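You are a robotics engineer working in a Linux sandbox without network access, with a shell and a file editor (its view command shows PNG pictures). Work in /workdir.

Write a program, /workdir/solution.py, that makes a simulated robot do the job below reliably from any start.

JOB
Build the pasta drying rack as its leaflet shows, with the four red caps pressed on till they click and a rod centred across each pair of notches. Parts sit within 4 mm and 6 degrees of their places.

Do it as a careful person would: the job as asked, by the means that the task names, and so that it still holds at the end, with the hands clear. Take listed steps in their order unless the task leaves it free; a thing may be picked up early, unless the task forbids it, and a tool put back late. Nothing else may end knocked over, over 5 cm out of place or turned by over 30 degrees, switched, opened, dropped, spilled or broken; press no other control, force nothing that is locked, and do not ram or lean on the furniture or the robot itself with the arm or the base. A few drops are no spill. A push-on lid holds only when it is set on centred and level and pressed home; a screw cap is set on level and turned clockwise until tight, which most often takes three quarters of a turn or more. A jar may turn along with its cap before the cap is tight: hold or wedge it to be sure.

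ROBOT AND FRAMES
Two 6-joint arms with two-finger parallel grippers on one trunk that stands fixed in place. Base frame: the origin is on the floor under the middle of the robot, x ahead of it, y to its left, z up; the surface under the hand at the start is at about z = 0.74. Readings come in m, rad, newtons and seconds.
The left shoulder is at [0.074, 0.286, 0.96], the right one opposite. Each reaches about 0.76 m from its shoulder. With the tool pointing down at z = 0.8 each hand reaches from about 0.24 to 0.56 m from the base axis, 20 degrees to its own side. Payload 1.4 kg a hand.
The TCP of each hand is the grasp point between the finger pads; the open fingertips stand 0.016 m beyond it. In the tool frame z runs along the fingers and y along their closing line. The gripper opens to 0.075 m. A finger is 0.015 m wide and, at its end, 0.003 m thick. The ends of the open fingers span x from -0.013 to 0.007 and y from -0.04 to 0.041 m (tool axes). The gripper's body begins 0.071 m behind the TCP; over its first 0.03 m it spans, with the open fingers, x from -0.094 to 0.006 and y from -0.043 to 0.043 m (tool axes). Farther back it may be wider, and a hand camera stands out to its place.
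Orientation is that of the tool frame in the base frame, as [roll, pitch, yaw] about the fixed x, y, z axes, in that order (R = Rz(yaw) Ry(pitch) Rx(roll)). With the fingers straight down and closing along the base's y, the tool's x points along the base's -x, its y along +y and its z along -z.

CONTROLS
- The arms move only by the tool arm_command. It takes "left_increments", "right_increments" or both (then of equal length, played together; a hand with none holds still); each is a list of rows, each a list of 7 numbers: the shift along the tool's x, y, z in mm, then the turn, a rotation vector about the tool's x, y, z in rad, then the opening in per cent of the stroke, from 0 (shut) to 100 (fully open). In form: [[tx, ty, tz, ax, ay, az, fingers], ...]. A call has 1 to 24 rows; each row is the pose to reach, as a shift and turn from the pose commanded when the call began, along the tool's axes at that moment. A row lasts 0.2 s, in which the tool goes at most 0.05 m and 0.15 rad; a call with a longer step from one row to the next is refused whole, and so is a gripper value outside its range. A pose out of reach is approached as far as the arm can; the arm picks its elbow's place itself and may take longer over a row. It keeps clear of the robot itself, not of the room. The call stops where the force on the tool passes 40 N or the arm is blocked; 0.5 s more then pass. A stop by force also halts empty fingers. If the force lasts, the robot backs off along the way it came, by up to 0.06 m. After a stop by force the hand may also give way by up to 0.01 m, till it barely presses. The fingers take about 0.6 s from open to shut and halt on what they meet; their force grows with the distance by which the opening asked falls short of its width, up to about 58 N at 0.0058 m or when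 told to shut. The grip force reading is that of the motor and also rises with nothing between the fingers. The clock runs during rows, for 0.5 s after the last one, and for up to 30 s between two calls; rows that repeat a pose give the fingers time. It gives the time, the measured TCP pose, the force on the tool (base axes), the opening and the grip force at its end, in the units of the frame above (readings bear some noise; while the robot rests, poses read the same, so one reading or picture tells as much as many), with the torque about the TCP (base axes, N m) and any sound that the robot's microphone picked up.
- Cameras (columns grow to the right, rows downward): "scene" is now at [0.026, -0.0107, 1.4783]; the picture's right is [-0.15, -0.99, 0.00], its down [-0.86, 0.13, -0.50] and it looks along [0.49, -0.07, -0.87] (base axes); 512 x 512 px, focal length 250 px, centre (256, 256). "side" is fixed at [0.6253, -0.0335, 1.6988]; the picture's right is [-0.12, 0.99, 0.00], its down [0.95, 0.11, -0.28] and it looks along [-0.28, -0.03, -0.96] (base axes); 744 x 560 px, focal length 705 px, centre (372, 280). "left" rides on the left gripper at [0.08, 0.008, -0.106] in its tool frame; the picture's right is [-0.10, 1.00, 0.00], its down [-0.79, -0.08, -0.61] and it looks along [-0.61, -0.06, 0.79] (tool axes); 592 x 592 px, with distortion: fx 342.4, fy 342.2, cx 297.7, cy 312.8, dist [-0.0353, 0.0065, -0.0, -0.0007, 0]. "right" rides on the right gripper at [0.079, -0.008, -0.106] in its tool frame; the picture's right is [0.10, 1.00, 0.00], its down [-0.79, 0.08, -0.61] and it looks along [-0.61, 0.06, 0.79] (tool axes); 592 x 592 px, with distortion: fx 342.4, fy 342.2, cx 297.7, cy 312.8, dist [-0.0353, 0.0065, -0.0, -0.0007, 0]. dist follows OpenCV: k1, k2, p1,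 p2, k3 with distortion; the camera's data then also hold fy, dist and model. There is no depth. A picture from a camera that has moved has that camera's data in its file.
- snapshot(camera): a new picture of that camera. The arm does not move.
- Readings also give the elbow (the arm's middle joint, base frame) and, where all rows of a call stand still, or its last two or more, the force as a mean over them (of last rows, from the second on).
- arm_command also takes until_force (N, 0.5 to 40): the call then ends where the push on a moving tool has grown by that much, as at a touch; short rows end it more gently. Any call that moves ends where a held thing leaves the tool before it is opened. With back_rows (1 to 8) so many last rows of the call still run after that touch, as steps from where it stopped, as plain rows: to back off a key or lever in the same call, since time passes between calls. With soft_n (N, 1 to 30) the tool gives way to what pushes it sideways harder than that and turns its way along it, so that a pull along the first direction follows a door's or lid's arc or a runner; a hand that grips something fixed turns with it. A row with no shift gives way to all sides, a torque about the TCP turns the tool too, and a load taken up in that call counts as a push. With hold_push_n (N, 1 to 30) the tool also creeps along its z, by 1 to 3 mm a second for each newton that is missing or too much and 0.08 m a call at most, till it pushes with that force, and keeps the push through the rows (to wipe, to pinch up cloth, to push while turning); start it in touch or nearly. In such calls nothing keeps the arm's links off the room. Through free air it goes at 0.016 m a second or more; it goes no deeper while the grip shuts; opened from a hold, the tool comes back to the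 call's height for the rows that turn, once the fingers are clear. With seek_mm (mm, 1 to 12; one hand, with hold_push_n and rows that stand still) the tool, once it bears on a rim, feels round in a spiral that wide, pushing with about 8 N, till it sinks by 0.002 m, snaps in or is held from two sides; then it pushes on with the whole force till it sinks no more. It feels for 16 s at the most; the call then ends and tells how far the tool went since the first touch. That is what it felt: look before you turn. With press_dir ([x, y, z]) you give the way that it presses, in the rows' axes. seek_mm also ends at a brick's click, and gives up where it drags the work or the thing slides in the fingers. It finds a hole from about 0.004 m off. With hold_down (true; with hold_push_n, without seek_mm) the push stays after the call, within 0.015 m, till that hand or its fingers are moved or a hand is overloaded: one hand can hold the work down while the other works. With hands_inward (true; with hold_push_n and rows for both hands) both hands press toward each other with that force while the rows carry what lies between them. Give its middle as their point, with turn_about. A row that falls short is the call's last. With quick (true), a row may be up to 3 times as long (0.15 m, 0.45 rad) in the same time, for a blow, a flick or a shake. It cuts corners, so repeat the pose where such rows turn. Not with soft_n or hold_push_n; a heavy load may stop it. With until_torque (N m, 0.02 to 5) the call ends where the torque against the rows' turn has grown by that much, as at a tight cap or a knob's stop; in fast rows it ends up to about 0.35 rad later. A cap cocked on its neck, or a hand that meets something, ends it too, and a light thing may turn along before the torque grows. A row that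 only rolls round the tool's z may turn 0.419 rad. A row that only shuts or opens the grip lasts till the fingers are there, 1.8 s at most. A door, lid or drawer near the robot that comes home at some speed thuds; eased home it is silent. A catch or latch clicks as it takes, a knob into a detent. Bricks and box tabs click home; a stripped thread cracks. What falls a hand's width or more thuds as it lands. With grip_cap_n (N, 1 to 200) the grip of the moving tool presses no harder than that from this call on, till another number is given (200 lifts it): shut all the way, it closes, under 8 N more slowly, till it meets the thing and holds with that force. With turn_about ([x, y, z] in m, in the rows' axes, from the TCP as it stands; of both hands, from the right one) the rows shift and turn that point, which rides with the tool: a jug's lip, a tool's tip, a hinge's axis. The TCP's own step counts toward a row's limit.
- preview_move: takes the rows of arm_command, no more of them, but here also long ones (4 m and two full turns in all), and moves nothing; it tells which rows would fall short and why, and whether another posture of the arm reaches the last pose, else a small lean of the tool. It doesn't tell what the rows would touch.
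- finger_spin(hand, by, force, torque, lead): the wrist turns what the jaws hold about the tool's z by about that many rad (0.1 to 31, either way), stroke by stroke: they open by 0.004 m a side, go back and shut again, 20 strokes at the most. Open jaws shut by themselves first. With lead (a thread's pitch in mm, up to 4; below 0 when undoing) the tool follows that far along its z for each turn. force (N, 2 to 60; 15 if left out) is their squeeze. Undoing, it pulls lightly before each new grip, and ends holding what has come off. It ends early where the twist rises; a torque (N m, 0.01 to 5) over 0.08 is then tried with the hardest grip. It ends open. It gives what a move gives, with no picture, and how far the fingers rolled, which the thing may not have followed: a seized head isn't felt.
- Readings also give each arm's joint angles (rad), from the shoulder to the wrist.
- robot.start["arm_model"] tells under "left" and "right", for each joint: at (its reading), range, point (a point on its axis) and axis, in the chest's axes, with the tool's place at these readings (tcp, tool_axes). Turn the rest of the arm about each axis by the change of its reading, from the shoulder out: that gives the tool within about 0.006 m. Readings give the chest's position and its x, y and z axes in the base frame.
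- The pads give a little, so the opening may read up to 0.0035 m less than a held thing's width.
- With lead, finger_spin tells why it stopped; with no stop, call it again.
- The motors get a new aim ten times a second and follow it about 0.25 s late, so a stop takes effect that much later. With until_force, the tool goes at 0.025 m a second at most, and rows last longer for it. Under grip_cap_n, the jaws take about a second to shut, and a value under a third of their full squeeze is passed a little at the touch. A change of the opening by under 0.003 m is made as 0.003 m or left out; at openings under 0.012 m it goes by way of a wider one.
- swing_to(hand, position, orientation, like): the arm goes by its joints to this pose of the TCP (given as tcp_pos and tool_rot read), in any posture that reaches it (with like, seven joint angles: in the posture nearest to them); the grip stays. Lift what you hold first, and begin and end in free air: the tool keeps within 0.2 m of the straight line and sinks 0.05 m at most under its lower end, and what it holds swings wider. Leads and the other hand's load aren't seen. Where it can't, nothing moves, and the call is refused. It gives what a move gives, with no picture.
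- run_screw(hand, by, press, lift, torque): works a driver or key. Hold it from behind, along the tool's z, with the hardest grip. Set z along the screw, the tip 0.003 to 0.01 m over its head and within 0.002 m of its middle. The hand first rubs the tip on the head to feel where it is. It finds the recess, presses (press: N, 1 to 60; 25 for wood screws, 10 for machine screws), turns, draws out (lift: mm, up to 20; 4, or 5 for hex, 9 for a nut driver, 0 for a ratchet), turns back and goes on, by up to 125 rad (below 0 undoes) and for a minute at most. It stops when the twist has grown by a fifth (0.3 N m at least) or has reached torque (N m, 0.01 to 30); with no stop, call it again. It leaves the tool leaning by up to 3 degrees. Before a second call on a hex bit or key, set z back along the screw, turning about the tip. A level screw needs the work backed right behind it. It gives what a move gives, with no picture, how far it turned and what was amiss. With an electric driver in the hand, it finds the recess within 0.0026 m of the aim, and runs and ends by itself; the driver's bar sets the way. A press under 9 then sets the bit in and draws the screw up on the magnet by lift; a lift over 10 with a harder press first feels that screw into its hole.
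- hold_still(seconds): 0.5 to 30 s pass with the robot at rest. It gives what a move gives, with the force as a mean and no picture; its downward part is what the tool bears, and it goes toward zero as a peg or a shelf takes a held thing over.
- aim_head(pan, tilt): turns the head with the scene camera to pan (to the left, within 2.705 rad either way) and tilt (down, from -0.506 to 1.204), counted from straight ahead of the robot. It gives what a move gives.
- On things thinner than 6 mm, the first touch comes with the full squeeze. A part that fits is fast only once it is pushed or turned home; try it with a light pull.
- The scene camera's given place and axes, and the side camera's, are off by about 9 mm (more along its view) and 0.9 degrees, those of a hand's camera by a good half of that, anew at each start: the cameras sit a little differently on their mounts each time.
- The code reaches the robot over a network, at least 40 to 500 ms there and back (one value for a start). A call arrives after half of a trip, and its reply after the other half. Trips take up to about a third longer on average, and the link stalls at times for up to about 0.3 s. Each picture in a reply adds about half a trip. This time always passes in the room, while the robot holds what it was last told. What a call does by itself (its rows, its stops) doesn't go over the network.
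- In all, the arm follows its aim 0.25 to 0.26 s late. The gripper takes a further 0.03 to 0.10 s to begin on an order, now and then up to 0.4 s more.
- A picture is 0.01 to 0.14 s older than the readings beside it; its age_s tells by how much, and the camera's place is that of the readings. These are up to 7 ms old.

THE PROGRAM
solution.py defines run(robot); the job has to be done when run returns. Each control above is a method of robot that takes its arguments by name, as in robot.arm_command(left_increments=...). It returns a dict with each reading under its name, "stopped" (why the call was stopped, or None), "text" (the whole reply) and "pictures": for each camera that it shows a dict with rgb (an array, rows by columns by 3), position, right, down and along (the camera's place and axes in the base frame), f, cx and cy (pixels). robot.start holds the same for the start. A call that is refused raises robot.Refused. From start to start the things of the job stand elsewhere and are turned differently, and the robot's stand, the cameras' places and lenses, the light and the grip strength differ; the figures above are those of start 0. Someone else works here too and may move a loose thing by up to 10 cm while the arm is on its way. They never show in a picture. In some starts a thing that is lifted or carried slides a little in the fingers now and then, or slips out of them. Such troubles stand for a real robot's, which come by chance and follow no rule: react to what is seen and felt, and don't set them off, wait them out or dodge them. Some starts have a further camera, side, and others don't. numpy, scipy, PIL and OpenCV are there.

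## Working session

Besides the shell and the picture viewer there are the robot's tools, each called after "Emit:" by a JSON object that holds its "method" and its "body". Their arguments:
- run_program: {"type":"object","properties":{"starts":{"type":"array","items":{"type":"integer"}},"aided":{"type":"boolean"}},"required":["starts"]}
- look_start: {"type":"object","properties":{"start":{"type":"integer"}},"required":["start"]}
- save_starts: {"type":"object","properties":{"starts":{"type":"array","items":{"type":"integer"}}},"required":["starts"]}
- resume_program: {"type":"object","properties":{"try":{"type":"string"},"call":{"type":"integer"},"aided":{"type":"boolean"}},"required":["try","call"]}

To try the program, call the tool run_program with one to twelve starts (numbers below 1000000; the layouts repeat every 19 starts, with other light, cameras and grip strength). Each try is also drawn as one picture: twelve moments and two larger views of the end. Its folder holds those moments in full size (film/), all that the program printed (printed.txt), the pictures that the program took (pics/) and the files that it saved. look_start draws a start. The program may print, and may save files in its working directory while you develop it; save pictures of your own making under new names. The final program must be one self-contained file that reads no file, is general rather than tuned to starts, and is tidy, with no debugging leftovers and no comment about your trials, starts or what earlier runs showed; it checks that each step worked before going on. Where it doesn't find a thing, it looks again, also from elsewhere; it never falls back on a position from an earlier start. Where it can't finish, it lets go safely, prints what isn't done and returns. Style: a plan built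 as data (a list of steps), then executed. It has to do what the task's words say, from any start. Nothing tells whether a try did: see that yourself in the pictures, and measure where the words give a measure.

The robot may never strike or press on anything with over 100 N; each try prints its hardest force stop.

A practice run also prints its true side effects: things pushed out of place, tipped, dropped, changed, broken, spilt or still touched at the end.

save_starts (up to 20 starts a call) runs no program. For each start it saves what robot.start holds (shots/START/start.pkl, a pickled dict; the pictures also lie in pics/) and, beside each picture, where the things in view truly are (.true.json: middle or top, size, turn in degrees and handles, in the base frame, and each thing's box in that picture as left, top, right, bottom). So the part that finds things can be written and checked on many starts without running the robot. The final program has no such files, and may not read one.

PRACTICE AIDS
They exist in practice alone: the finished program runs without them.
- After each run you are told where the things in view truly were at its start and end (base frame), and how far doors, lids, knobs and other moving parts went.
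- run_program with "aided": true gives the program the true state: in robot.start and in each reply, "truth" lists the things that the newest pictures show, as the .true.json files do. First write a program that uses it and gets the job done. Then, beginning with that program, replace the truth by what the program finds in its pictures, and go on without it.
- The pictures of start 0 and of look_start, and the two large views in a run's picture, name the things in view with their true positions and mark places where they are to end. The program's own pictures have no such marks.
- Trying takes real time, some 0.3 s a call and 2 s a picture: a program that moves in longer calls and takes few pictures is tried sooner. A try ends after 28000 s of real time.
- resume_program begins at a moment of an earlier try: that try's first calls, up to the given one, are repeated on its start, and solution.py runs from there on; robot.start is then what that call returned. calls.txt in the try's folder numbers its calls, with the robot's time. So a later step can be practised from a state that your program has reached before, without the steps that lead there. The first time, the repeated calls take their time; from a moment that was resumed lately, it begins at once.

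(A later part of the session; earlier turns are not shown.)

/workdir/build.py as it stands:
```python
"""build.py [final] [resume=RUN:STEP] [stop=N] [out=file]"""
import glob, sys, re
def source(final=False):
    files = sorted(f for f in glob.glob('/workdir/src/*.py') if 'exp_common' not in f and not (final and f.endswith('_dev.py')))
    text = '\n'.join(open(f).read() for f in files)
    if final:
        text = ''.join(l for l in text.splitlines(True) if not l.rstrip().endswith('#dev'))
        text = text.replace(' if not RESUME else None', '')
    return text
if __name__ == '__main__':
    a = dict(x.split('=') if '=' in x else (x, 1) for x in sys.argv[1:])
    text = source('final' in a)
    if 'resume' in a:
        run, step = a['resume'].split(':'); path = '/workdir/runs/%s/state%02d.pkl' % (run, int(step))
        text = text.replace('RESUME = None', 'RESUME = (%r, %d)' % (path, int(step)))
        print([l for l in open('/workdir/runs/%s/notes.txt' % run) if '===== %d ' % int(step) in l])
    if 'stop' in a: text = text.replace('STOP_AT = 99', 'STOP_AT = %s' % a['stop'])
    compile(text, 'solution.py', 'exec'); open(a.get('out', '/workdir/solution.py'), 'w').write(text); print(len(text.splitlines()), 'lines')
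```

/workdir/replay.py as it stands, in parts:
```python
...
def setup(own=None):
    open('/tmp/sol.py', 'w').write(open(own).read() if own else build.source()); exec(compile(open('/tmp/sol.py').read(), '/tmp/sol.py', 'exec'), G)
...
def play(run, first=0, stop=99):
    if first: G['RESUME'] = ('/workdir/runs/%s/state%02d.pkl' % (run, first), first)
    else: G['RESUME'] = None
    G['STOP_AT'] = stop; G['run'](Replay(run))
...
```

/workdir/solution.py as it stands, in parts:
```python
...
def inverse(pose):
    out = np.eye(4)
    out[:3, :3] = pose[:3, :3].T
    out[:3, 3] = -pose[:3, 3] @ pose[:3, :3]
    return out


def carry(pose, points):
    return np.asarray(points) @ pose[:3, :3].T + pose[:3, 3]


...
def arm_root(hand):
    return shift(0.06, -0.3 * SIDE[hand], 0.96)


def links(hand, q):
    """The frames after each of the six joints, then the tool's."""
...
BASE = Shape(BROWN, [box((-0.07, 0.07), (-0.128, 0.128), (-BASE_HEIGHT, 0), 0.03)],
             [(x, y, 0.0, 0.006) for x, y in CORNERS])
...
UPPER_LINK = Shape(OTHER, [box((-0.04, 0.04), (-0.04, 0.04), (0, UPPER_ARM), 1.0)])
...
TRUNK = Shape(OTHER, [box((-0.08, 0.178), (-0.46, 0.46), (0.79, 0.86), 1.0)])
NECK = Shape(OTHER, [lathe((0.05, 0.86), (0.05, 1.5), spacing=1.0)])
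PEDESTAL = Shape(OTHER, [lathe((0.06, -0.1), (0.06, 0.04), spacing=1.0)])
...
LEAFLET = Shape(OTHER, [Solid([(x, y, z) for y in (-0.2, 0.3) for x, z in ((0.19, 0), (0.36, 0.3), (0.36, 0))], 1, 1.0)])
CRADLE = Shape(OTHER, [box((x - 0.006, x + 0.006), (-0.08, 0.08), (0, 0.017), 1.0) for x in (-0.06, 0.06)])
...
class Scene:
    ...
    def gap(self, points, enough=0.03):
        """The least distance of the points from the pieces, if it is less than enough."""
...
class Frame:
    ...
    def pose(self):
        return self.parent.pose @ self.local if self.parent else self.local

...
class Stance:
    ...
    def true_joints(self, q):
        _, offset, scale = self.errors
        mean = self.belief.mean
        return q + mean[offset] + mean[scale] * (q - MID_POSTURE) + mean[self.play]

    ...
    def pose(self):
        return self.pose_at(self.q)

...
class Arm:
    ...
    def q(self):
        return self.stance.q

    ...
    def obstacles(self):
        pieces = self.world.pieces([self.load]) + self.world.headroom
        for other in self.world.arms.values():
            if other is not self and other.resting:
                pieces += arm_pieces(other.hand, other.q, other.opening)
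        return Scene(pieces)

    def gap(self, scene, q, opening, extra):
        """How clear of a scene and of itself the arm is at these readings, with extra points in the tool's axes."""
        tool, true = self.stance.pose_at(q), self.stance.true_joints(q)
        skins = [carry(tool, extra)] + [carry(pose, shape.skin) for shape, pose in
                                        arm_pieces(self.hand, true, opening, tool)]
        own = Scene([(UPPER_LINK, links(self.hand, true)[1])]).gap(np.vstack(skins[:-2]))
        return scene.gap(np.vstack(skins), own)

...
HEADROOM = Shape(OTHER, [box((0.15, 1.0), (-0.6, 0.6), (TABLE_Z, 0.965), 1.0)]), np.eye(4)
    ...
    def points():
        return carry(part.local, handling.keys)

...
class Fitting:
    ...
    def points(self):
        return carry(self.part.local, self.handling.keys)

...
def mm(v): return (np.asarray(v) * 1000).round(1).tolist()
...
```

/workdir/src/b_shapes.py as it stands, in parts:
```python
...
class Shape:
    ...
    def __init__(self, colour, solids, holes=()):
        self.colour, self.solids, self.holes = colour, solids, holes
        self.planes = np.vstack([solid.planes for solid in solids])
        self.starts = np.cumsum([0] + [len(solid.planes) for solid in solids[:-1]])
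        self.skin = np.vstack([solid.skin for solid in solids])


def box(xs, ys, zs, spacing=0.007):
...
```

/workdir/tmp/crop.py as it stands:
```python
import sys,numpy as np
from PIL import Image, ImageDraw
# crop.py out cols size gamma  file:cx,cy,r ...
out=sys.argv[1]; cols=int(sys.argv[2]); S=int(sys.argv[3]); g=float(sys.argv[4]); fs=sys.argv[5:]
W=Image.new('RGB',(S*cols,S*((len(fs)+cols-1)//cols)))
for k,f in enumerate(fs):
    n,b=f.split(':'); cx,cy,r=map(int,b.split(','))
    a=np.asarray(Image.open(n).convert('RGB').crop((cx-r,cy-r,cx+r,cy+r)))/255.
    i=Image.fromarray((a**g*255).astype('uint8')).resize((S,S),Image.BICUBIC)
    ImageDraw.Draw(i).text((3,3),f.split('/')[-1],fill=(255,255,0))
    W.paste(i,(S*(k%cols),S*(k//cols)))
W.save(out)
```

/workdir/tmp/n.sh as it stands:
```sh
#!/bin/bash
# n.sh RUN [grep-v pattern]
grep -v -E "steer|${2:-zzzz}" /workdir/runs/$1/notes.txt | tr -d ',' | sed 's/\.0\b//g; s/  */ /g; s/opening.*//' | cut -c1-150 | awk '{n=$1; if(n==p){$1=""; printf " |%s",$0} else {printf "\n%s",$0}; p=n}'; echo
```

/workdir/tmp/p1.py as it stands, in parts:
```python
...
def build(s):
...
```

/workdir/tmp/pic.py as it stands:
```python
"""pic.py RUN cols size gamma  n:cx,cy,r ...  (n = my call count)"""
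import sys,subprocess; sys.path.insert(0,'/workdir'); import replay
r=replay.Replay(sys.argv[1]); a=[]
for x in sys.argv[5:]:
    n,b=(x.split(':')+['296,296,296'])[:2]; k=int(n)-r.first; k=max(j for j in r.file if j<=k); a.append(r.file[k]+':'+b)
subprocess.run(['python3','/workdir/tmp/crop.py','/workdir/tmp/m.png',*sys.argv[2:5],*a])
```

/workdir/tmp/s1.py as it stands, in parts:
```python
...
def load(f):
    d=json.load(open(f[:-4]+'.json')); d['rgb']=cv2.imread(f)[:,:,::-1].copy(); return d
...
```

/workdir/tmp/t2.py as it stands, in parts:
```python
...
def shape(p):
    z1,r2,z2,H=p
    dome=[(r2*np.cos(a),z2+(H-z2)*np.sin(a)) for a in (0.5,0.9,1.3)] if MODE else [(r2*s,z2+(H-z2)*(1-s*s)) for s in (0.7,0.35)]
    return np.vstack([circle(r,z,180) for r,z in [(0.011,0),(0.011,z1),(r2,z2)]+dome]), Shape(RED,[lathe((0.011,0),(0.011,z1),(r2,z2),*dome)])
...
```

```bash
cd /workdir; bash tmp/n.sh 027_start13 | awk -F'[][]' '($2>335 && $2<372) || ($2>400 && $2<440)'; echo; bash tmp/n.sh 027_start14 | awk -F'[][]' '($2>315 && $2<392)'; echo; bash tmp/n.sh 027_start10 | awk -F'[][]' '($2>35 && $2<66)'
```

```text
[336] shut 20.1 [-2 0.5 -1.5]
[338] load True [-0.4 0.4 -0 3.6 0.1 -3.3] 
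[341] rack ooo..o.. | load True [-0.1 0 0 1.2 2 0.2]
[343] rack ooo..o.. | load True [-0 0 0 0 4.5 0.7] | miss [[3.9 -1.8 5.3] [4.1 -1.7 5.3]]
[344] TROUBLE fit the far right cap something is in the way of the right hand
[346] rack ooo..o.. | load True [-0 0 0 -0.3 0.2 -0.5]
[348] rack ooo..o.. | load True [-0 0 -0 1.2 1.4 0.3] | miss [[3.3 -0.4 5.8] [3.5 -0.3 5.8]]
[349] TROUBLE fit the far right cap something is in the way of the right hand
[351] rack ooo..o.. | load True [0 -0 -0 -1.7 -0 -1.3]
[353] rack ooo..o.. | load True [0 0 -0 0.6 0.4 -0.8] | miss [[3.7 0 6.5] [3.8 0.1 6.5]]
[354] TROUBLE fit the far right cap something is in the way of the right hand
[356] rack ooo..o.. | load True [0 -0 -0 -0.6 -0.5 -0.9]
[358] rack ooo..o.. | load True [0 0 -0 0.4 1 -0.6] | miss [[4.3 0.4 5.5] [4.4 0.4 5.5]]
[360] rack ooo..o.. | load True [0 0 -0 0.7 0.2 -0] | miss [[-0.5 -0.4 0.9] [-0.5 -0.4 0.9]]
[362] rack ooo.oo.. | load True [0 0 -0 0.3 0 -0.6] | entered [[-0.3 -0.1 2.4] [-0.3 -0.1 2.4]] | truth cap[0.3 -0.5 1]
[363] pressed 8 [-1.3 -0.9 0.1] [0 -0.2 6.6] ['stops so far: 1']
[364] pressed 14 [-0.3 0.3 -1.3] [3.5 0.6 14.6] ['stops so far: 1']
[365] pressed 20 [-2.7 -1.1 -4] [1.5 1.3 17.9] ['heard: snap' 'stops so far: 1']
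[369] rack ooo..o..o | left [[-0.4 -0.2 0.7] [-0.4 -0.2 0.7]] | truth cap[1.1 0.6 -0.4] | ===== 11 fit the near left cap clock 549.9 cpu 98.82 | choice right -0.74 [524.9 -339.4 740.3] tilt 28 spin 6.11
[401] rack oo.o.ooo.o | left [[-0.3 0.3 0.7] [-0.3 0.2 0.7]] | truth cap[-0.8 0.2 -0.3] | ===== 12 fit the near right cap clock 596.2 cpu 103.3 | choice right -0.91 [669.2 -325.5 740.2] tilt 36 spin 0.00
[407] miss [[3.6 -0.5 8.8]]
[408] TROUBLE fit the near right cap something is in the way of the right hand
[410] choice right -0.91 [669.2 -325.5 740.2] tilt 36 spin 0.00
[414] miss [[3.4 -0.1 7.7]]
[416] miss [[-2.9 0.1 -4.5]]
[417] TROUBLE fit the near right cap something is in the way of the right hand
[419] choice right -0.91 [669.2 -325.5 740.2] tilt 36 spin 0.00
[423] miss [[3.3 -0.2 7.1]]
[425] miss [[-3.6 0.1 -4.7]]
[427] miss [[-2.6 1.2 -4]]
[428] TROUBLE fit the near right cap something is in the way of the right hand
[430] choice right -0.91 [669.1 -325.5 740.2] tilt 36 spin 0.00
[434] miss [[3 -0.2 5.6]]
[436] miss [[-0.7 0 -1.9]]
[439] at grasp [-0.5 -0.2 -2.1]

[322] TROUBLE fit the far left cap the cap is not where it was
[338] guess [272 -260.7 740.5 -1.1 -2.6 -0.1] [272 -260.7 740.5 -1.1 -2.6 -0.1] 0 | guess [350 -256 740 0 0 0] [350.1 -256.1 740 0.1 0.5 -0] 1 | guess [384 344 740 0 0 0] [383.5 341.7 740.1 -2.6 0.1 0] 0.6905 | guess [686 -260 740 0 0 0] [679.4 -256.4 739.9 -2.6 -1.2 0.1] 0.2353 | truth cap[2 -1.4 0.6] | choice right -1.24 [494.6 -306.7 740.2] tilt 44 spin 6.11
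[342] miss [[-2.9 -0.9 5.8]]
[344] miss [[-1.8 -1.2 -0.6]]
[346] miss [[0.2 -1.2 0.3]]
[349] at grasp [-0 -0.1 0.5]
[350] shut 20.3 [0.5 -0.2 0.4]
[352] load True [0 0.1 -0.1 -3.3 -33.6 4.2] 
[356] rack .o...o. | load True [0 0 0.1 -1 -10.6 -2.1]
[358] rack .o...oo | load True [-0 0 0.2 -1 -7.2 -1.8] | miss [[1.3 -0.7 4] [1.3 -0.7 4]]
[360] rack .o...oo | load True [-0 0 0.1 0.2 -2.3 0.5] | miss [[-0.2 -0.3 -3.7] [-0.2 -0.3 -3.7]]
[362] rack .o...oo | load True [-0 -0 0.1 -1.9 -1.6 -1.1] | miss [[1.7 1.3 13.8] [1.6 1.2 13.8]]
[364] rack .o...oo | load True [-0 0 0.1 -0.5 -0.9 0] | miss [[-1.1 0 -1] [-1 0.1 -1]]
[366] rack .o...oo | load True [-0 -0 0 -1.1 -1.1 0.3] | miss [[-0.1 1.3 -2.4] [-0 1.3 -2.4]]
[368] rack .o...oo | load True [-0 -0 0 -1 -1.1 -1.7] | miss [[1.4 2.6 13.4] [1.3 2.5 13.4]]
[370] rack .o...oo | load True [0 -0 0 -0.9 -1.3 -1.4] | miss [[-0.1 0.1 10.4] [-0.2 0.1 10.4]]
[372] rack .o...oo | load True [-0 0 0 -0.9 -0.3 -1.8] | miss [[0.5 0.1 3.5] [0.5 0.2 3.5]]
[374] rack .o...oX | load True [-0 0 0 -1.5 0.1 -2.9] | entered [[1 0.2 2.1] [0.9 0.2 2.1]] | truth cap[-1.2 -0.6 0.5]
[375] pressed 8 [-1 -0.6 -0.5] [4.1 3.9 8.9] []
[376] pressed 14 [-3 -2.3 -4.7] [3 3.4 13.7] ['heard: snap']
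[378] TROUBLE fit the far left cap the right arm does not reach there
[380] left [[1.2 -1.5 0.7] [1.2 -1.5 0.7]] | truth cap[-0.1 1.1 -0.5] | ===== 10 fit the far right cap clock 613 cpu 116.4 | choice right -0.60 [543.7 -273 740.3] tilt 24 spin 0.70
[386] miss [[0.7 -0.1 6.9]]
[388] miss [[0.2 -0.2 0.9]]
[391] at grasp [0 -0.4 0.1]

[36] sightings ['r' 'r' 'r' 'r' 'r' 'l' 'l' 'l' 'l' 'l' 'l' 'l'] | rail ([299.9 -21] 0.87) ([227.2 -22.5] 0.86) | rod ([397.6 150.8] 0.83) ([398.9 178.1] 0.83) ([405.1 286.2] 0.84) ([400.5 205.1] 0.83) ([402.1 232.1] 0.85) ([403.9 259.2] 0.82) | post ([383.3 -239.8] 0.73) ([537 -211] 0.74) ([434.6 -230.2] 0.7) ([485.7 -220.5] 0.7) | cap ([325.2 348] 0.71) ([329 -235.7] 0.99) ([307.5 -278.1] 0.98) ([190.6 -223.6] 1) | cap ([328.9 -235.7] 0.99) ([307.5 -278.1] 0.98) ([190.5 -223.5] 1) ([325.2 348] 0.71) | cap ([328.9 -235.7] 0.99) ([307.5 -278.1] 0.98) ([190.5 -223.6] 1) ([556.5 54.6] 1) | truth rail[-0.1 -1.3 0.4] rail[0 -2.1 0.3] rod[-0.8 0.2 -0.4] rod[-1.3 0.5 0.5] rod[-3 0.6 -0.1] rod[-1.4 0.5 0.6] rod[-2.5 0.6 0.5] rod[-2.5 0.6 | ===== 1 bring the caps within reach clock 64.5 cpu 28.35 | layover right -1.12 [190.5 -223.6 740.1] tilt -24 spin 0.00 [258.3 -196.8 739.9]
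[42] TROUBLE bring the caps within reach the cap is not where it was
[52] guess [190.5 -223.6 740.1 0.4 -0.5 0] [190.2 -223.2 740.5 7.2 5.4 2.2] 0.475 | guess [326 350 740 0 0 0] [325.1 343 740.2 -1.6 -1.1 0.1] 0.8095 | guess [630 474 740 0 0 0] [632.7 472.8 739.9 -0.5 -2 0.1] 0 | guess [198 -222 740 0 0 0] [190.5 -223.1 740.1 0.3 0.3 0] 0.475
[62] guess [190.5 -223.6 740.1 0.4 -0.5 0] [188.9 -223.4 740.9 -25.6 22.2 -9.7] 1 | guess [188 -224 740 0 0 0] [189.1 -223.7 739.7 0.5 0.3 -0.1] 1 | guess [326 350 740 0 0 0] [325.1 343 740.2 -1.6 -1.1 0.1] 0.8095 | guess [376 522 740 0 0 0] [384 543.5 739.9 -1.4 1.3 -0.2] 0 | truth cap[-0 -2.9 1.5] | layover right -0.84 [188.9 -223.4 740.9] tilt -24 spin 0.00 [258.3 -196.7 739.9]
```

```bash
cd /workdir; python3 - <<'E'
import pickle, numpy as np
for run,ks in (('027_start17',(243,245,246,257)),('027_start12',(342,343,344,346,348))):
    log=pickle.load(open('/workdir/runs/%s/log.pkl'%run,'rb'))
    for k in ks:
        print(run,k,log[k][0],[np.round(v[-1],3).tolist() if isinstance(v,list) and isinstance(v[0],list) else v for v in log[k][1].values()]); print('   ',' | '.join(l for l in log[k][2]['text'].splitlines() if not l.startswith(('left','chest','head','right_torque','right_open','right_grip'))))
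E
bash tmp/n.sh 027_start12 | awk -F'[][]' '($2>130 && $2<170)'; python3 tmp/pic.py 027_start12 2 592 0.7 345 349; ls runs/027_start12/film
```

```text
027_start17 243 arm_command [[-0.798, -1.968, 5.211, 0.013, -0.011, 0.003, 36.0]]
    clock: 374.3 | right_tcp_pos: [0.2848, -0.0347, 0.7838] | right_tool_rot: [-3.114, 0.222, -3.101] | right_force: [0.3, 0.9, 1.0] | right_joint angles: [0.862, 0.518, 0.0, 1.981, 0.511, 1.751, 0.813] | right_elbow: [0.158, -0.1849, 1.1888] | right joints allow a turn about the tool's z of: [1.222, -2.967]
027_start17 245 arm_command [[3.015, -0.066, 12.177, 0.002, 0.001, 0.001, 36.0]]
    clock: 376.0 | right_tcp_pos: [0.2841, -0.0348, 0.7748] | right_tool_rot: [-3.112, 0.218, -3.103] | right_force: [0.9, -1.3, 4.9] | right_joint angles: [0.864, 0.543, 0.0, 1.988, 0.483, 1.751, 0.817] | right_elbow: [0.1608, -0.181, 1.1859] | right joints allow a turn about the tool's z of: [1.222, -2.967]
027_start17 246 arm_command [[1.139, -0.314, 6.976, 0.002, -0.004, 0.0, 36.0]]
    clock: 376.9 | right_tcp_pos: [0.284, -0.0347, 0.7749] | right_tool_rot: [-3.112, 0.218, -3.103] | right_force: [-0.2, -0.9, 3.8] | right_joint angles: [0.864, 0.543, 0.0, 1.988, 0.483, 1.751, 0.817] | right_elbow: [0.1608, -0.181, 1.1859] | right hand out of reach, approached as far as the arm can: row 1 (row 1: the arm would meet the robot's body; short by 0.004 m and 0.0 rad) | right joints allow a turn about the tool's z of: [1.222, -2.967]
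027_start17 257 arm_command [[2.002, -0.805, 7.198, 0.005, 0.004, -0.002, 36.0]]
    clock: 391.0 | right_tcp_pos: [0.2852, -0.0349, 0.7741] | right_tool_rot: [-3.124, 0.217, -3.108] | right_force: [-0.4, -0.8, 5.0] | right_joint angles: [0.857, 0.541, 0.0, 1.993, 0.471, 1.742, 0.815] | right_elbow: [0.1621, -0.1821, 1.1858] | right hand out of reach, approached as far as the arm can: row 2 (row 2: the arm would meet the robot's body; short by 0.004 m and 0.0 rad) | right joints allow a turn about the tool's z of: [1.222, -2.967]
027_start12 342 arm_command [[-120.188, 78.354, 288.144, 0.219, 0.296, 0.851, 36.0]]
    clock: 522.5 | right_tcp_pos: [0.2824, 0.0189, 0.8179] | right_tool_rot: [-3.14, 0.096, -3.124] | right_force: [-1.1, -1.1, 0.6] | right_joint angles: [0.908, 0.63, 0.0, 1.641, 0.812, 1.648, 0.888] | right_elbow: [0.1679, -0.162, 1.1731] | right joints allow a turn about the tool's z of: [1.047, -3.142]
027_start12 343 snapshot ['right']
    taken
027_start12 344 arm_command [[10.53, -8.158, 29.013, 0.024, 0.016, -0.002, 36.0]]
    clock: 524.9 | right_tcp_pos: [0.2863, 0.0263, 0.7998] | right_tool_rot: [3.11, 0.124, -3.131] | right_force: [1.6, 1.0, 2.3] | right_joint angles: [0.911, 0.654, 0.0, 1.679, 0.707, 1.648, 0.894] | right_elbow: [0.1708, -0.1571, 1.17] | right joints allow a turn about the tool's z of: [1.047, -3.142]
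027_start12 346 arm_command [[7.757, -10.474, 3.549, 0.045, 0.032, -0.015, 36.0]]
    clock: 527.4 | right_tcp_pos: [0.2872, 0.0261, 0.7989] | right_tool_rot: [3.115, 0.126, -3.126] | right_force: [-0.6, -1.0, 2.5] | right_joint angles: [0.911, 0.66, 0.0, 1.674, 0.71, 1.653, 0.888] | right_elbow: [0.171, -0.156, 1.169] | right joints allow a turn about the tool's z of: [1.047, -3.142] | the right forearm leant on something, up to 6 N
027_start12 348 arm_command [[9.703, -10.771, 3.272, 0.045, 0.037, 0.001, 36.0]]
    clock: 530.1 | right_tcp_pos: [0.2864, 0.0252, 0.7988] | right_tool_rot: [3.122, 0.124, -3.126] | right_force: [-0.9, 0.4, 2.1] | right_joint angles: [0.913, 0.66, 0.0, 1.672, 0.716, 1.656, 0.89] | right_elbow: [0.171, -0.156, 1.169] | right joints allow a turn about the tool's z of: [1.047, -2.269] | the right forearm leant on something, up to 8 N
[132] truth rail[-0.4 -1.1 0] | ===== 3 fit the far left post clock 219.7 cpu 82.11 | choice right -0.82 [370.4 -223.8 767] tilt 36 spin 0.17
[138] miss [[0.5 -1.4 6.9]]
[140] miss [[0.8 -1.3 1.5]]
[143] at grasp [-0.5 0 -0.2]
[144] shut 16.5 [-0.6 0.1 -0.7]
[146] load True [0.1 0.4 -0.1 -1.8 1.7 1.7] 
[149] rack o | load True [-0.3 0 0.3 -0.9 3.4 -2]
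[151] rack o | load True [-0.1 0 0 -0.2 0.8 -0.6] | miss [[-4.2 -2.3 4.7] [-3.7 -2 4.7]]
[153] rack o | load True [-0.1 0 0.1 -0.3 0.9 -0.5] | miss [[-1.3 -1 -1] [-1.2 -0.7 -1]]
[155] rack o | load True [-0.1 0 0.1 -0.5 0.6 -0.8] | miss [[-1.4 -0.7 -0.9] [-1.3 -0.4 -0.9]]
[157] rack o | load True [-0 0 0 -1 0.4 -1.4] | miss [[0.9 0.8 -0.5] [0.8 0.8 -0.5]]
[159] rack o | load True [-0 0 0 -0.3 0.2 -0.4] | miss [[-0.3 -0.4 -1.9] [-0.3 -0.2 -1.9]]
[161] rack o | load True [0 -0 -0 -0.8 -0.1 -1] | entered [[0 0 14] [-0.1 -0.1 14]] | truth post[-0.3 -0.2 0]
[163] rack o | load True [0 -0 -0 -1.5 -0 -2.1] | sunk [[-0 0 3.5] [-0.2 0 3.5]]
[165] rack o | load True [-0.1 0 0 -1.6 0.4 -2.2] | sunk [[0.4 0.3 0.3] [0.2 0.3 0.3]]
[169] rack .o | left [[1.3 1.1 0.3] [1.2 1 0.3]] | truth post[-0.8 0 -0] | ===== 4 fit the far right post clock 270.9 cpu 88.7 | choice right -0.31 [370.4 -223.7 767.1] tilt 16 spin 0.35
00_0s.png
01_22s.png
02_51s.png
03_105s.png
04_134s.png
05_170s.png
06_202s.png
07_252s.png
08_312s.png
09_388s.png
10_482s.png
11_591s.png
```

View /workdir/tmp/m.png

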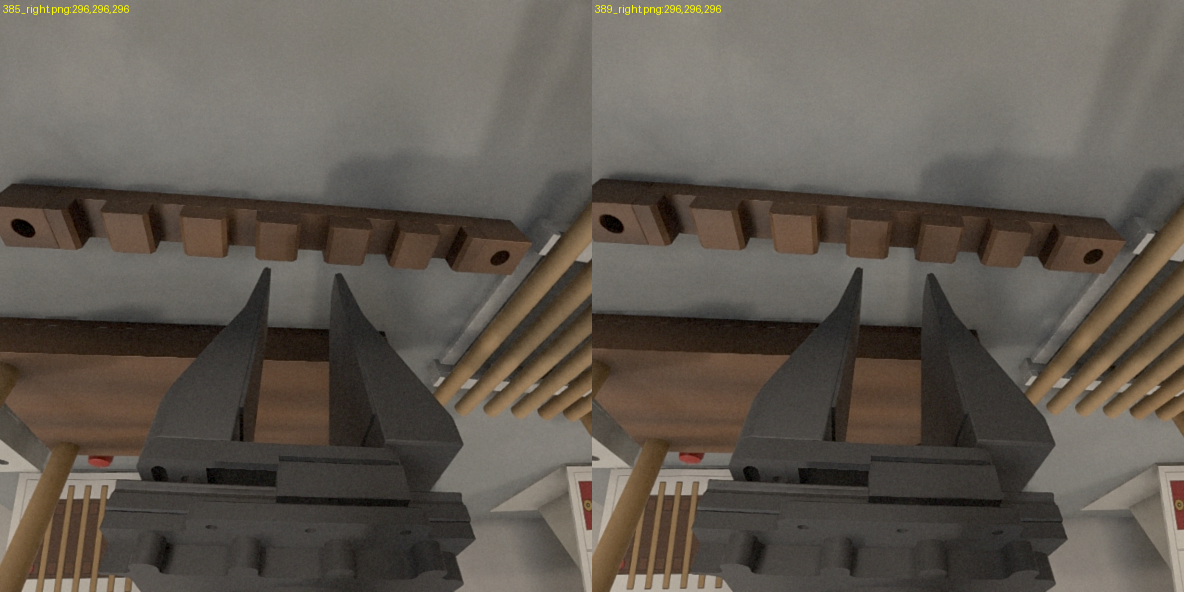

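```bash
cd /workdir; cat > tmp/t10.py <<'E'
"""t10.py RUN step call : gaps of each arm piece to each obstacle at a call"""
import sys; sys.path.insert(0,'/workdir'); import replay, numpy as np
run=sys.argv[1]; replay.setup('/workdir/runs/%s/solution.py'%run); G=replay.G; G['note']=lambda *a:None
calls=[int(x) for x in sys.argv[3:]]
tr=G['Arm'].take_reading
def f(self,reply):
    tr(self,reply); n=G['Recorder'].current.count
    if n in calls:
        names={id(v):k for k,v in G.items() if isinstance(v,G['Shape'])}
        print(n,'true',G['mm'](G['untwist'](self.pose)[:3]),'read',G['mm'](G['links'](self.hand,self.q)[-1][:3,3]),'joint err',G['mm'](self.stance.true_joints(self.q)-self.q))
        for label,pieces in (('true',G['arm_pieces'](self.hand,self.stance.true_joints(self.q),self.opening,self.pose)),('read',G['arm_pieces'](self.hand,self.q,self.opening))):
            for s,p in pieces:
                g=sorted((round(1000*G['Scene']([o]).gap(G['carry'](p,s.skin),0.05),1),names.get(id(o[0]),'?'),G['mm'](o[1][:3,3])) for o in self.obstacles().pieces)
                print('  ',label,names.get(id(s),'finger'),[x for x in g[:3] if x[0]<50])
    if n>=max(calls): raise G['Halt']()
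G['Arm'].take_reading=f
replay.play(run,int(sys.argv[2]))
E
python3 tmp/t10.py 027_start12 8 348; python3 tmp/t10.py 027_start17 8 246; grep -h -o "leant on.*\|would meet.*" <(python3 - <<'E'
import pickle,glob
for f in sorted(glob.glob('/workdir/runs/02[2-7]*/log.pkl')):
    for k,(n,a,r) in enumerate(pickle.load(open(f,'rb'))):
        for l in r.get('text','').splitlines():
            if 'leant' in l or 'would meet' in l: print('leant on',f[14:26],k,l[:100])
E
)
```

```text
fit the near rail: the rail is not where it was
348 true [285.1, 27.1, 797.3] read [286.4, 25.2, 798.8] joint err [-4.3, 9.9, -8.2, 1.4, -34.5, -4.0]
   true finger [(np.float64(18.2), 'RAIL', [280.8, 16.9, 739.9]), (np.float64(48.0), 'BASE', [430.8, -29.5, 768.0])]
   true finger [(np.float64(6.1), 'POST', [376.1, 79.2, 768.1]), (np.float64(19.2), 'RAIL', [280.8, 16.9, 739.9]), (np.float64(49.5), 'BASE', [430.8, -29.5, 768.0])]
   true PALM [(np.float64(1.1), 'POST', [376.1, 79.2, 768.1])]
   true CAMERA [(np.float64(23.0), 'TRUNK', [0.0, 0.0, 0.0])]
   true WRIST [(np.float64(8.5), 'POST', [376.1, 79.2, 768.1])]
   true LOWER_ARM []
   read finger [(np.float64(19.9), 'RAIL', [280.8, 16.9, 739.9]), (np.float64(48.7), 'BASE', [430.8, -29.5, 768.0])]
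   read finger [(np.float64(6.8), 'POST', [376.1, 79.2, 768.1]), (np.float64(20.4), 'RAIL', [280.8, 16.9, 739.9]), (np.float64(48.5), 'BASE', [430.8, -29.5, 768.0])]
   read PALM [(np.float64(2.0), 'POST', [376.1, 79.2, 768.1])]
   read CAMERA [(np.float64(23.3), 'TRUNK', [0.0, 0.0, 0.0])]
   read WRIST [(np.float64(5.9), 'POST', [376.1, 79.2, 768.1])]
   read LOWER_ARM []
246 true [284.5, -22.3, 776.7] read [284.0, -34.8, 774.7] joint err [26.4, 3.5, 6.8, -76.7, 8.9, -38.8]
   true finger [(np.float64(2.9), 'RAIL', [290.4, -22.5, 740.3])]
   true finger [(np.float64(4.4), 'RAIL', [290.4, -22.5, 740.3])]
   true PALM []
   true CAMERA [(np.float64(-10.3), 'TRUNK', [0.0, 0.0, 0.0])]
   true WRIST []
   true LOWER_ARM []
   read finger [(np.float64(-2.6), 'RAIL', [290.4, -22.5, 740.3])]
   read finger [(np.float64(-3.4), 'RAIL', [290.4, -22.5, 740.3])]
   read PALM []
   read CAMERA [(np.float64(-5.3), 'TRUNK', [0.0, 0.0, 0.0])]
   read WRIST []
   read LOWER_ARM []
leant on 027_start12/ 346 the right forearm leant on something, up to 6 N
leant on 027_start12/ 348 the right forearm leant on something, up to 8 N
leant on 027_start12/ 350 the right forearm leant on something, up to 8 N
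leant on 027_start12/ 358 the right forearm leant on something, up to 6 N
leant on 027_start12/ 360 the right forearm leant on something, up to 6 N
leant on 027_start12/ 368 the right forearm leant on something, up to 6 N
leant on 027_start12/ 370 the right forearm leant on something, up to 6 N
leant on 027_start12/ 378 the right forearm leant on something, up to 6 N
leant on 027_start12/ 380 the right forearm leant on something, up to 6 N
leant on 027_start17/ 246 right hand out of reach, approached as far as the arm can: row 1 (row 1: the arm would meet the robo
leant on 027_start17/ 257 right hand out of reach, approached as far as the arm can: row 2 (row 2: the arm would meet the robo
leant on 027_start17/ 268 right hand out of reach, approached as far as the arm can: row 2 (row 2: the arm would meet the robo
leant on 027_start17/ 279 right hand out of reach, approached as far as the arm can: row 1 (row 1: the arm would meet the robo
leant on 027_start17/ 290 right hand out of reach, approached as far as the arm can: row 1 (row 1: the arm would meet the robo
```

```bash
cd /workdir; python3 - <<'E'
import sys; sys.path.insert(0,'/workdir')
import build, numpy as np
G={}; exec(build.source(),G); globals().update(G)
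for n in 'TABLE TRUNK NECK PEDESTAL LEAFLET CRADLE UPPER_LINK BASE'.split():
    s=G[n]; c=np.vstack([x.corners for x in s.solids]); print(n,s.skin.min(0),s.skin.max(0),'|',c.min(0),c.max(0))
print(HEADROOM[0].skin)
E
grep -n "def boxes" -A4 runs/022_start1/solution.py; ls tmp/*.py | tr '\n' ' '; ls shots | tr '\n' ' '
```

```text
TABLE [ 0.  -1.   0.6] [1.2    1.     0.6467] | [ 0.  -1.   0.6] [1.2  1.   0.74]
TRUNK [-0.08 -0.46  0.86] [0.178 0.46  0.86 ] | [-0.08 -0.46  0.79] [0.178 0.46  0.86 ]
NECK [-0.05 -0.05  0.86] [0.05 0.   1.5 ] | [-0.05 -0.05  0.86] [0.05 0.05 1.5 ]
PEDESTAL [-0.03 -0.06 -0.1 ] [0.06  0.052 0.04 ] | [-0.06 -0.06 -0.1 ] [0.06 0.06 0.04]
LEAFLET [ 0.36 -0.2   0.3 ] [0.36 0.3  0.3 ] | [ 0.19 -0.2   0.  ] [0.36 0.3  0.3 ]
CRADLE [-0.066 -0.08   0.   ] [0.066 0.08  0.   ] | [-0.066 -0.08   0.   ] [0.066 0.08  0.017]
UPPER_LINK [-0.04 -0.04  0.  ] [0.04 0.04 0.  ] | [-0.04 -0.04  0.  ] [0.04  0.04  0.264]
BASE [-0.07  -0.128 -0.028] [0.07  0.128 0.   ] | [-0.07  -0.128 -0.028] [0.07  0.128 0.   ]
[[ 0.15 -0.6   0.74]
 [ 0.15  0.6   0.74]
 [ 1.   -0.6   0.74]
 [ 1.    0.6   0.74]]
292:    def boxes(self):
293-        skins = [carry(pose, shape.skin) for shape, pose in self.pieces]
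294-        return np.array([skin.min(0) for skin in skins]), np.array([skin.max(0) for skin in skins])
295-
296-    def hit(self, rays):
tmp/cal1.py tmp/cal2.py tmp/cal3.py tmp/cal4.py tmp/cal5.py tmp/col.py tmp/crop.py tmp/e1.py tmp/e2.py tmp/e3.py tmp/e4.py tmp/e5.py tmp/e6.py tmp/f1.py tmp/f2.py tmp/fin.py tmp/force.py tmp/fr.py tmp/j.py tmp/k1.py tmp/kin.py tmp/lag.py tmp/lay.py tmp/ld.py tmp/mont.py tmp/ov.py tmp/p1.py tmp/p2.py tmp/p3.py tmp/pic.py tmp/reach.py tmp/rect.py tmp/s.py tmp/s1.py tmp/solution_022.py tmp/t.py tmp/t10.py tmp/t2.py tmp/t3.py tmp/t4.py tmp/t5.py tmp/t6.py tmp/t7.py tmp/t8.py tmp/t9.py tmp/tri.py tmp/v0.py tmp/z.py 0 1 10 11 12 13 14 15 16 17 18 2 3 4 5 6 7 8 9 
```

```bash
cd /workdir; ls -t tmp/*.py | head -30 | tr '\n' ' '; for f in p1 p2 p3; do echo; echo "--- $f"; cat tmp/$f.py; done | cut -c1-200 | head -90
```

```text
tmp/t10.py tmp/s.py tmp/t9.py tmp/force.py tmp/fin.py tmp/j.py tmp/e6.py tmp/solution_022.py tmp/t8.py tmp/t7.py tmp/t6.py tmp/t5.py tmp/t4.py tmp/ov.py tmp/t3.py tmp/t2.py tmp/t.py tmp/p3.py tmp/p1.py tmp/p2.py tmp/tri.py tmp/lag.py tmp/ld.py tmp/pic.py tmp/z.py tmp/s1.py tmp/f2.py tmp/col.py tmp/e5.py tmp/f1.py 
--- p1
import pickle,json,glob,time,sys
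sys.path.insert(0,'/workdir'); import build as B; exec(compile(B.source(),'sol','exec'))
class R: pass
def build(s):
    r=R(); r.start=pickle.load(open(f'shots/{s}/start.pkl','rb')); W=World()
    for h in SIDE: W.arms[h]=Arm(r,W,h)
    T={}
    for f in glob.glob(f'shots/{s}/pics/*.true.json'):
        for t in json.load(open(f))['things']: T[(t['name'],tuple(t['centre']))]=t
    for name,kind in (('rack base',BASES),('rack post',POSTS),('drying rod',RODS),('notched rail',RAILS),('post cap',CAPS)):
        for t in T.values():
            if t['name']==name: W.parts.append(Part(W.belief,kind,shift(*t['centre'][:2])@turn(2,np.radians((t['yaw']+180)%180-90))@kind.rest,kind.sigma))
    W.add_furniture(); return W

def take(arm,part,grip,spin): arm.load=part
def lay_down(arm,spot): arm.load.put(None,spot,arm.load.kind.sigma); arm.load=None
def set_in(arm,seat): arm.load.put(None,arm.world.base.pose@seat.place,arm.load.kind.sigma); arm.load.seat=seat; arm.load=None
def note(*a):
    w=a[1].split(); out.append(('>' if 'lay' in a[0] else '')+w[0][0]+w[6]+':'+w[1][1:4]+('@%d'%a[2][0] if len(a)>2 else ''))
if __name__=='__main__':
  for s in map(int,sys.argv[1:]):
    W=build(s); t=time.time(); out=[]
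    clear_caps(W); out.append('|'); clear_rails(W)
    for k,seat in enumerate(SEATS[:9]):
        if k in(0,4,6): out.append('|')
        if k<4: p=loose(W,POSTS)[0]; p.put(None,W.base.pose@seat.place,POSTS.sigma); p.seat=seat; continue
        try: fit_part(W,seat)
        except Trouble as e: out.append('FAIL')
    print(s,*out,'%.0fs'%(time.time()-t),flush=True)

--- p2
import sys; sys.path.insert(0,'/workdir/tmp'); from p1 import *
import p1; globals().update(vars(p1))
def why(arm,scene,tool,opening):
    q=arm.stance.readings_for(tool)
    if joint_room(q)<0.03: return 'J'+('x' if q is None else str(np.argmin(np.minimum(q-JOINT_RANGE[:,0],JOINT_RANGE[:,1]-q)) if q[2]>0.56 else 'e'))+'  '
    out=[]
    for nm,pts in [(n,carry(po,sh.skin)) for n,(sh,po) in zip('ffpcwl',arm_pieces(arm.hand,q,opening,tool))]+[('s',carry(tool,SIGHT_LINE))]:
        for s2,p2 in scene.pieces+([(UPPER_LINK,links(arm.hand,q)[1])] if nm not in 'wl' else []):
            out.append((Scene([(s2,p2)]).gap(pts),nm+{id(TRUNK):'T',id(TABLE):'t',id(BASE):'B',id(POST):'P',id(RAIL):'R',id(UPPER_LINK):'U',id(PEDESTAL):'D'}.get(id(s2),'?')))
    g,n=min(o for o in out if o[1] not in('ft',)); return '%s%-2d'%(n,max(-9,round(g*1000)))
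for s in map(int,sys.argv[1:]):
    W=build(s); B=W.base.pose; H=HANDLING['rail']
    for p,c in zip(W.all(POSTS),CORNERS): p.put(None,B@shift(*c),POSTS.sigma)
    scene=Scene(W.pieces(W.all(RAILS))); G=H.grips[::2]
    print(s,'tilt      ',*['%-4d'%t for t in np.degrees(TILTS[::2]).round()])
    rows=[('far',B@shift(HOLE_X,0,POST_BODY+0.054)),('near',B@shift(-HOLE_X,0,POST_BODY+0.054))]+[('x%d'%(r.pose[0,3]*1000),r.pose) for r in W.all(RAILS)]+[('lay',B@shift(-0.095,0,-BASE_HEIGHT))]
    for n,pose in rows:
        for arm in W.arms.values(): print('  %-6s%-6s'%(n,arm.hand),*[why(arm,scene,pose@g,H.opening) for g in G])

--- p3
import sys; sys.path.insert(0,'/workdir/tmp'); import p1; globals().update({k:v for k,v in vars(p1).items() if k!='__name__'}); p1.out=[]
exec(open('tmp/p2.py').read().split('for s in map')[0].split('vars(p1))')[1])
for s in (10,12):
    W=build(s); clear_rails(W); r=min(W.all(RAILS),key=lambda r:r.pose[0,3]); H=HANDLING['rail']; scene=Scene(W.pieces([r]))
    print(s,'tilt      ',*['%-4d'%t for t in np.degrees(TILTS[:10]).round()])
    for pose in [r.pose]+free_spots(W,W.pieces([r]),RAILS):
        for arm in W.arms.values():
            print('  %-6d%-6s'%(pose[0,3]*1000,arm.hand),*[why(arm,scene,pose@g,H.opening) for g in H.grips[:10]],'|',*[why(arm,scene,shift(z=0.045)@pose@g,H.opening) for g in H.grips[:6]])
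```

```bash
cd /workdir; python3 - <<'E'
p='src/b_shapes.py'; s=open(p).read()
s=s.replace('''        self.skin = np.vstack([solid.skin for solid in solids])
''','''        self.skin = np.vstack([solid.skin for solid in solids])
        self.corners = np.vstack([solid.corners for solid in solids])
''')
s=s.replace('''        skins = [carry(pose, shape.skin) for shape, pose in self.pieces]
        return np.array([skin.min(0) for skin in skins]), np.array([skin.max(0) for skin in skins])
''','''        corners = [carry(pose, shape.corners) for shape, pose in self.pieces]
        return np.array([points.min(0) for points in corners]), np.array([points.max(0) for points in corners])
''')
open(p,'w').write(s)
E
cat >> tmp/t10.py <<'E'
E
python3 - <<'E'
import sys; sys.path.insert(0,'/workdir'); import replay, numpy as np
run='027_start12'; replay.setup('/workdir/runs/%s/solution.py'%run); G=replay.G; G['note']=lambda *a:None
globals().update({k:G[k] for k in 'links carry inverse mm arm_root'.split()})
tr=G['Arm'].take_reading
def f(self,reply):
    tr(self,reply); n=G['Recorder'].current.count
    if n in (342,344,346,348,358,360,368,370):
        fr=links(self.hand,self.stance.true_joints(self.q)); lean=self.stance.errors[0].pose@inverse(arm_root(self.hand))
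        P=self.world.seated['near left post'].pose
        print(n,self.q.round(3),mm(self.aim-self.q),'post top in frames 2..6',*[mm(carry(inverse(lean@F)@P,[0,0,0.184])) for F in fr[2:]])
G['Arm'].take_reading=f
replay.play(run,8)
E
```

```text
fit the near rail: the rail is not where it was
342 [0.907 0.63  1.641 0.812 1.647 0.888] [-336.9, -1201.6, 397.1, 458.3, -193.8, -1185.5] post top in frames 2..6 [384.2, -14.0, 37.4] [85.7, -14.0, -112.0] [85.7, -12.4, -38.5] [64.0, 58.4, -38.5] [-108.0, 58.4, -127.8]
344 [0.911 0.654 1.679 0.707 1.648 0.894] [0.5, -14.3, -42.5, 89.8, 8.4, -0.9] post top in frames 2..6 [374.8, -15.3, 60.5] [84.9, -15.3, -98.1] [84.9, -14.2, -24.7] [64.6, 57.0, -24.7] [-108.6, 57.0, -141.6]
346 [0.911 0.659 1.673 0.709 1.652 0.889] [3.0, 24.6, 24.4, 10.2, 6.4, 7.4] post top in frames 2..6 [373.6, -14.9, 60.0] [84.1, -14.9, -97.3] [84.1, -13.7, -24.0] [64.0, 56.3, -24.0] [-108.0, 56.3, -142.3]
348 [0.912 0.66  1.672 0.716 1.656 0.891] [1.4, 37.8, 25.7, 44.8, 6.4, -4.8] post top in frames 2..6 [373.5, -15.6, 58.9] [83.7, -15.6, -97.6] [83.7, -14.4, -24.3] [64.1, 55.8, -24.3] [-108.1, 55.8, -142.0]
fit the near rail: something is in the way of the right hand
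358 [0.912 0.661 1.674 0.706 1.652 0.892] [2.3, 25.9, 24.2, 10.9, -15.1, -6.1] post top in frames 2..6 [373.0, -16.0, 60.7] [83.9, -16.0, -96.6] [83.9, -14.9, -23.4] [64.5, 55.7, -23.4] [-108.5, 55.7, -142.9]
360 [0.91  0.661 1.67  0.7   1.65  0.893] [4.2, 39.8, 27.8, 65.0, 8.0, -9.3] post top in frames 2..6 [373.2, -15.1, 58.8] [81.8, -15.1, -98.8] [81.8, -14.0, -25.4] [62.4, 54.7, -25.4] [-106.4, 54.7, -140.9]
fit the near rail: something is in the way of the right hand
368 [0.916 0.658 1.679 0.698 1.654 0.889] [0.9, 30.9, 19.1, 18.6, -13.9, -7.4] post top in frames 2..6 [373.6, -17.6, 61.4] [84.0, -17.6, -97.4] [84.0, -16.4, -24.3] [65.9, 54.6, -24.3] [-109.9, 54.6, -142.0]
370 [0.916 0.657 1.677 0.691 1.652 0.892] [1.6, 44.8, 24.1, 75.7, 9.0, 1.5] post top in frames 2..6 [374.4, -17.7, 59.7] [82.3, -17.7, -99.8] [82.3, -16.4, -26.6] [64.7, 53.5, -26.6] [-108.7, 53.5, -139.7]
fit the near rail: something is in the way of the right hand
fit the near rail: something is in the way of the right hand
Not done: fit the near rail; fit the far left cap; fit the far right cap; fit the near left cap; fit the near right cap; fit the rod 1; fit the rod 2; fit the rod 3; fit the rod 4; fit the rod 5; fit the rod 6; check the rack; take the hands away
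```

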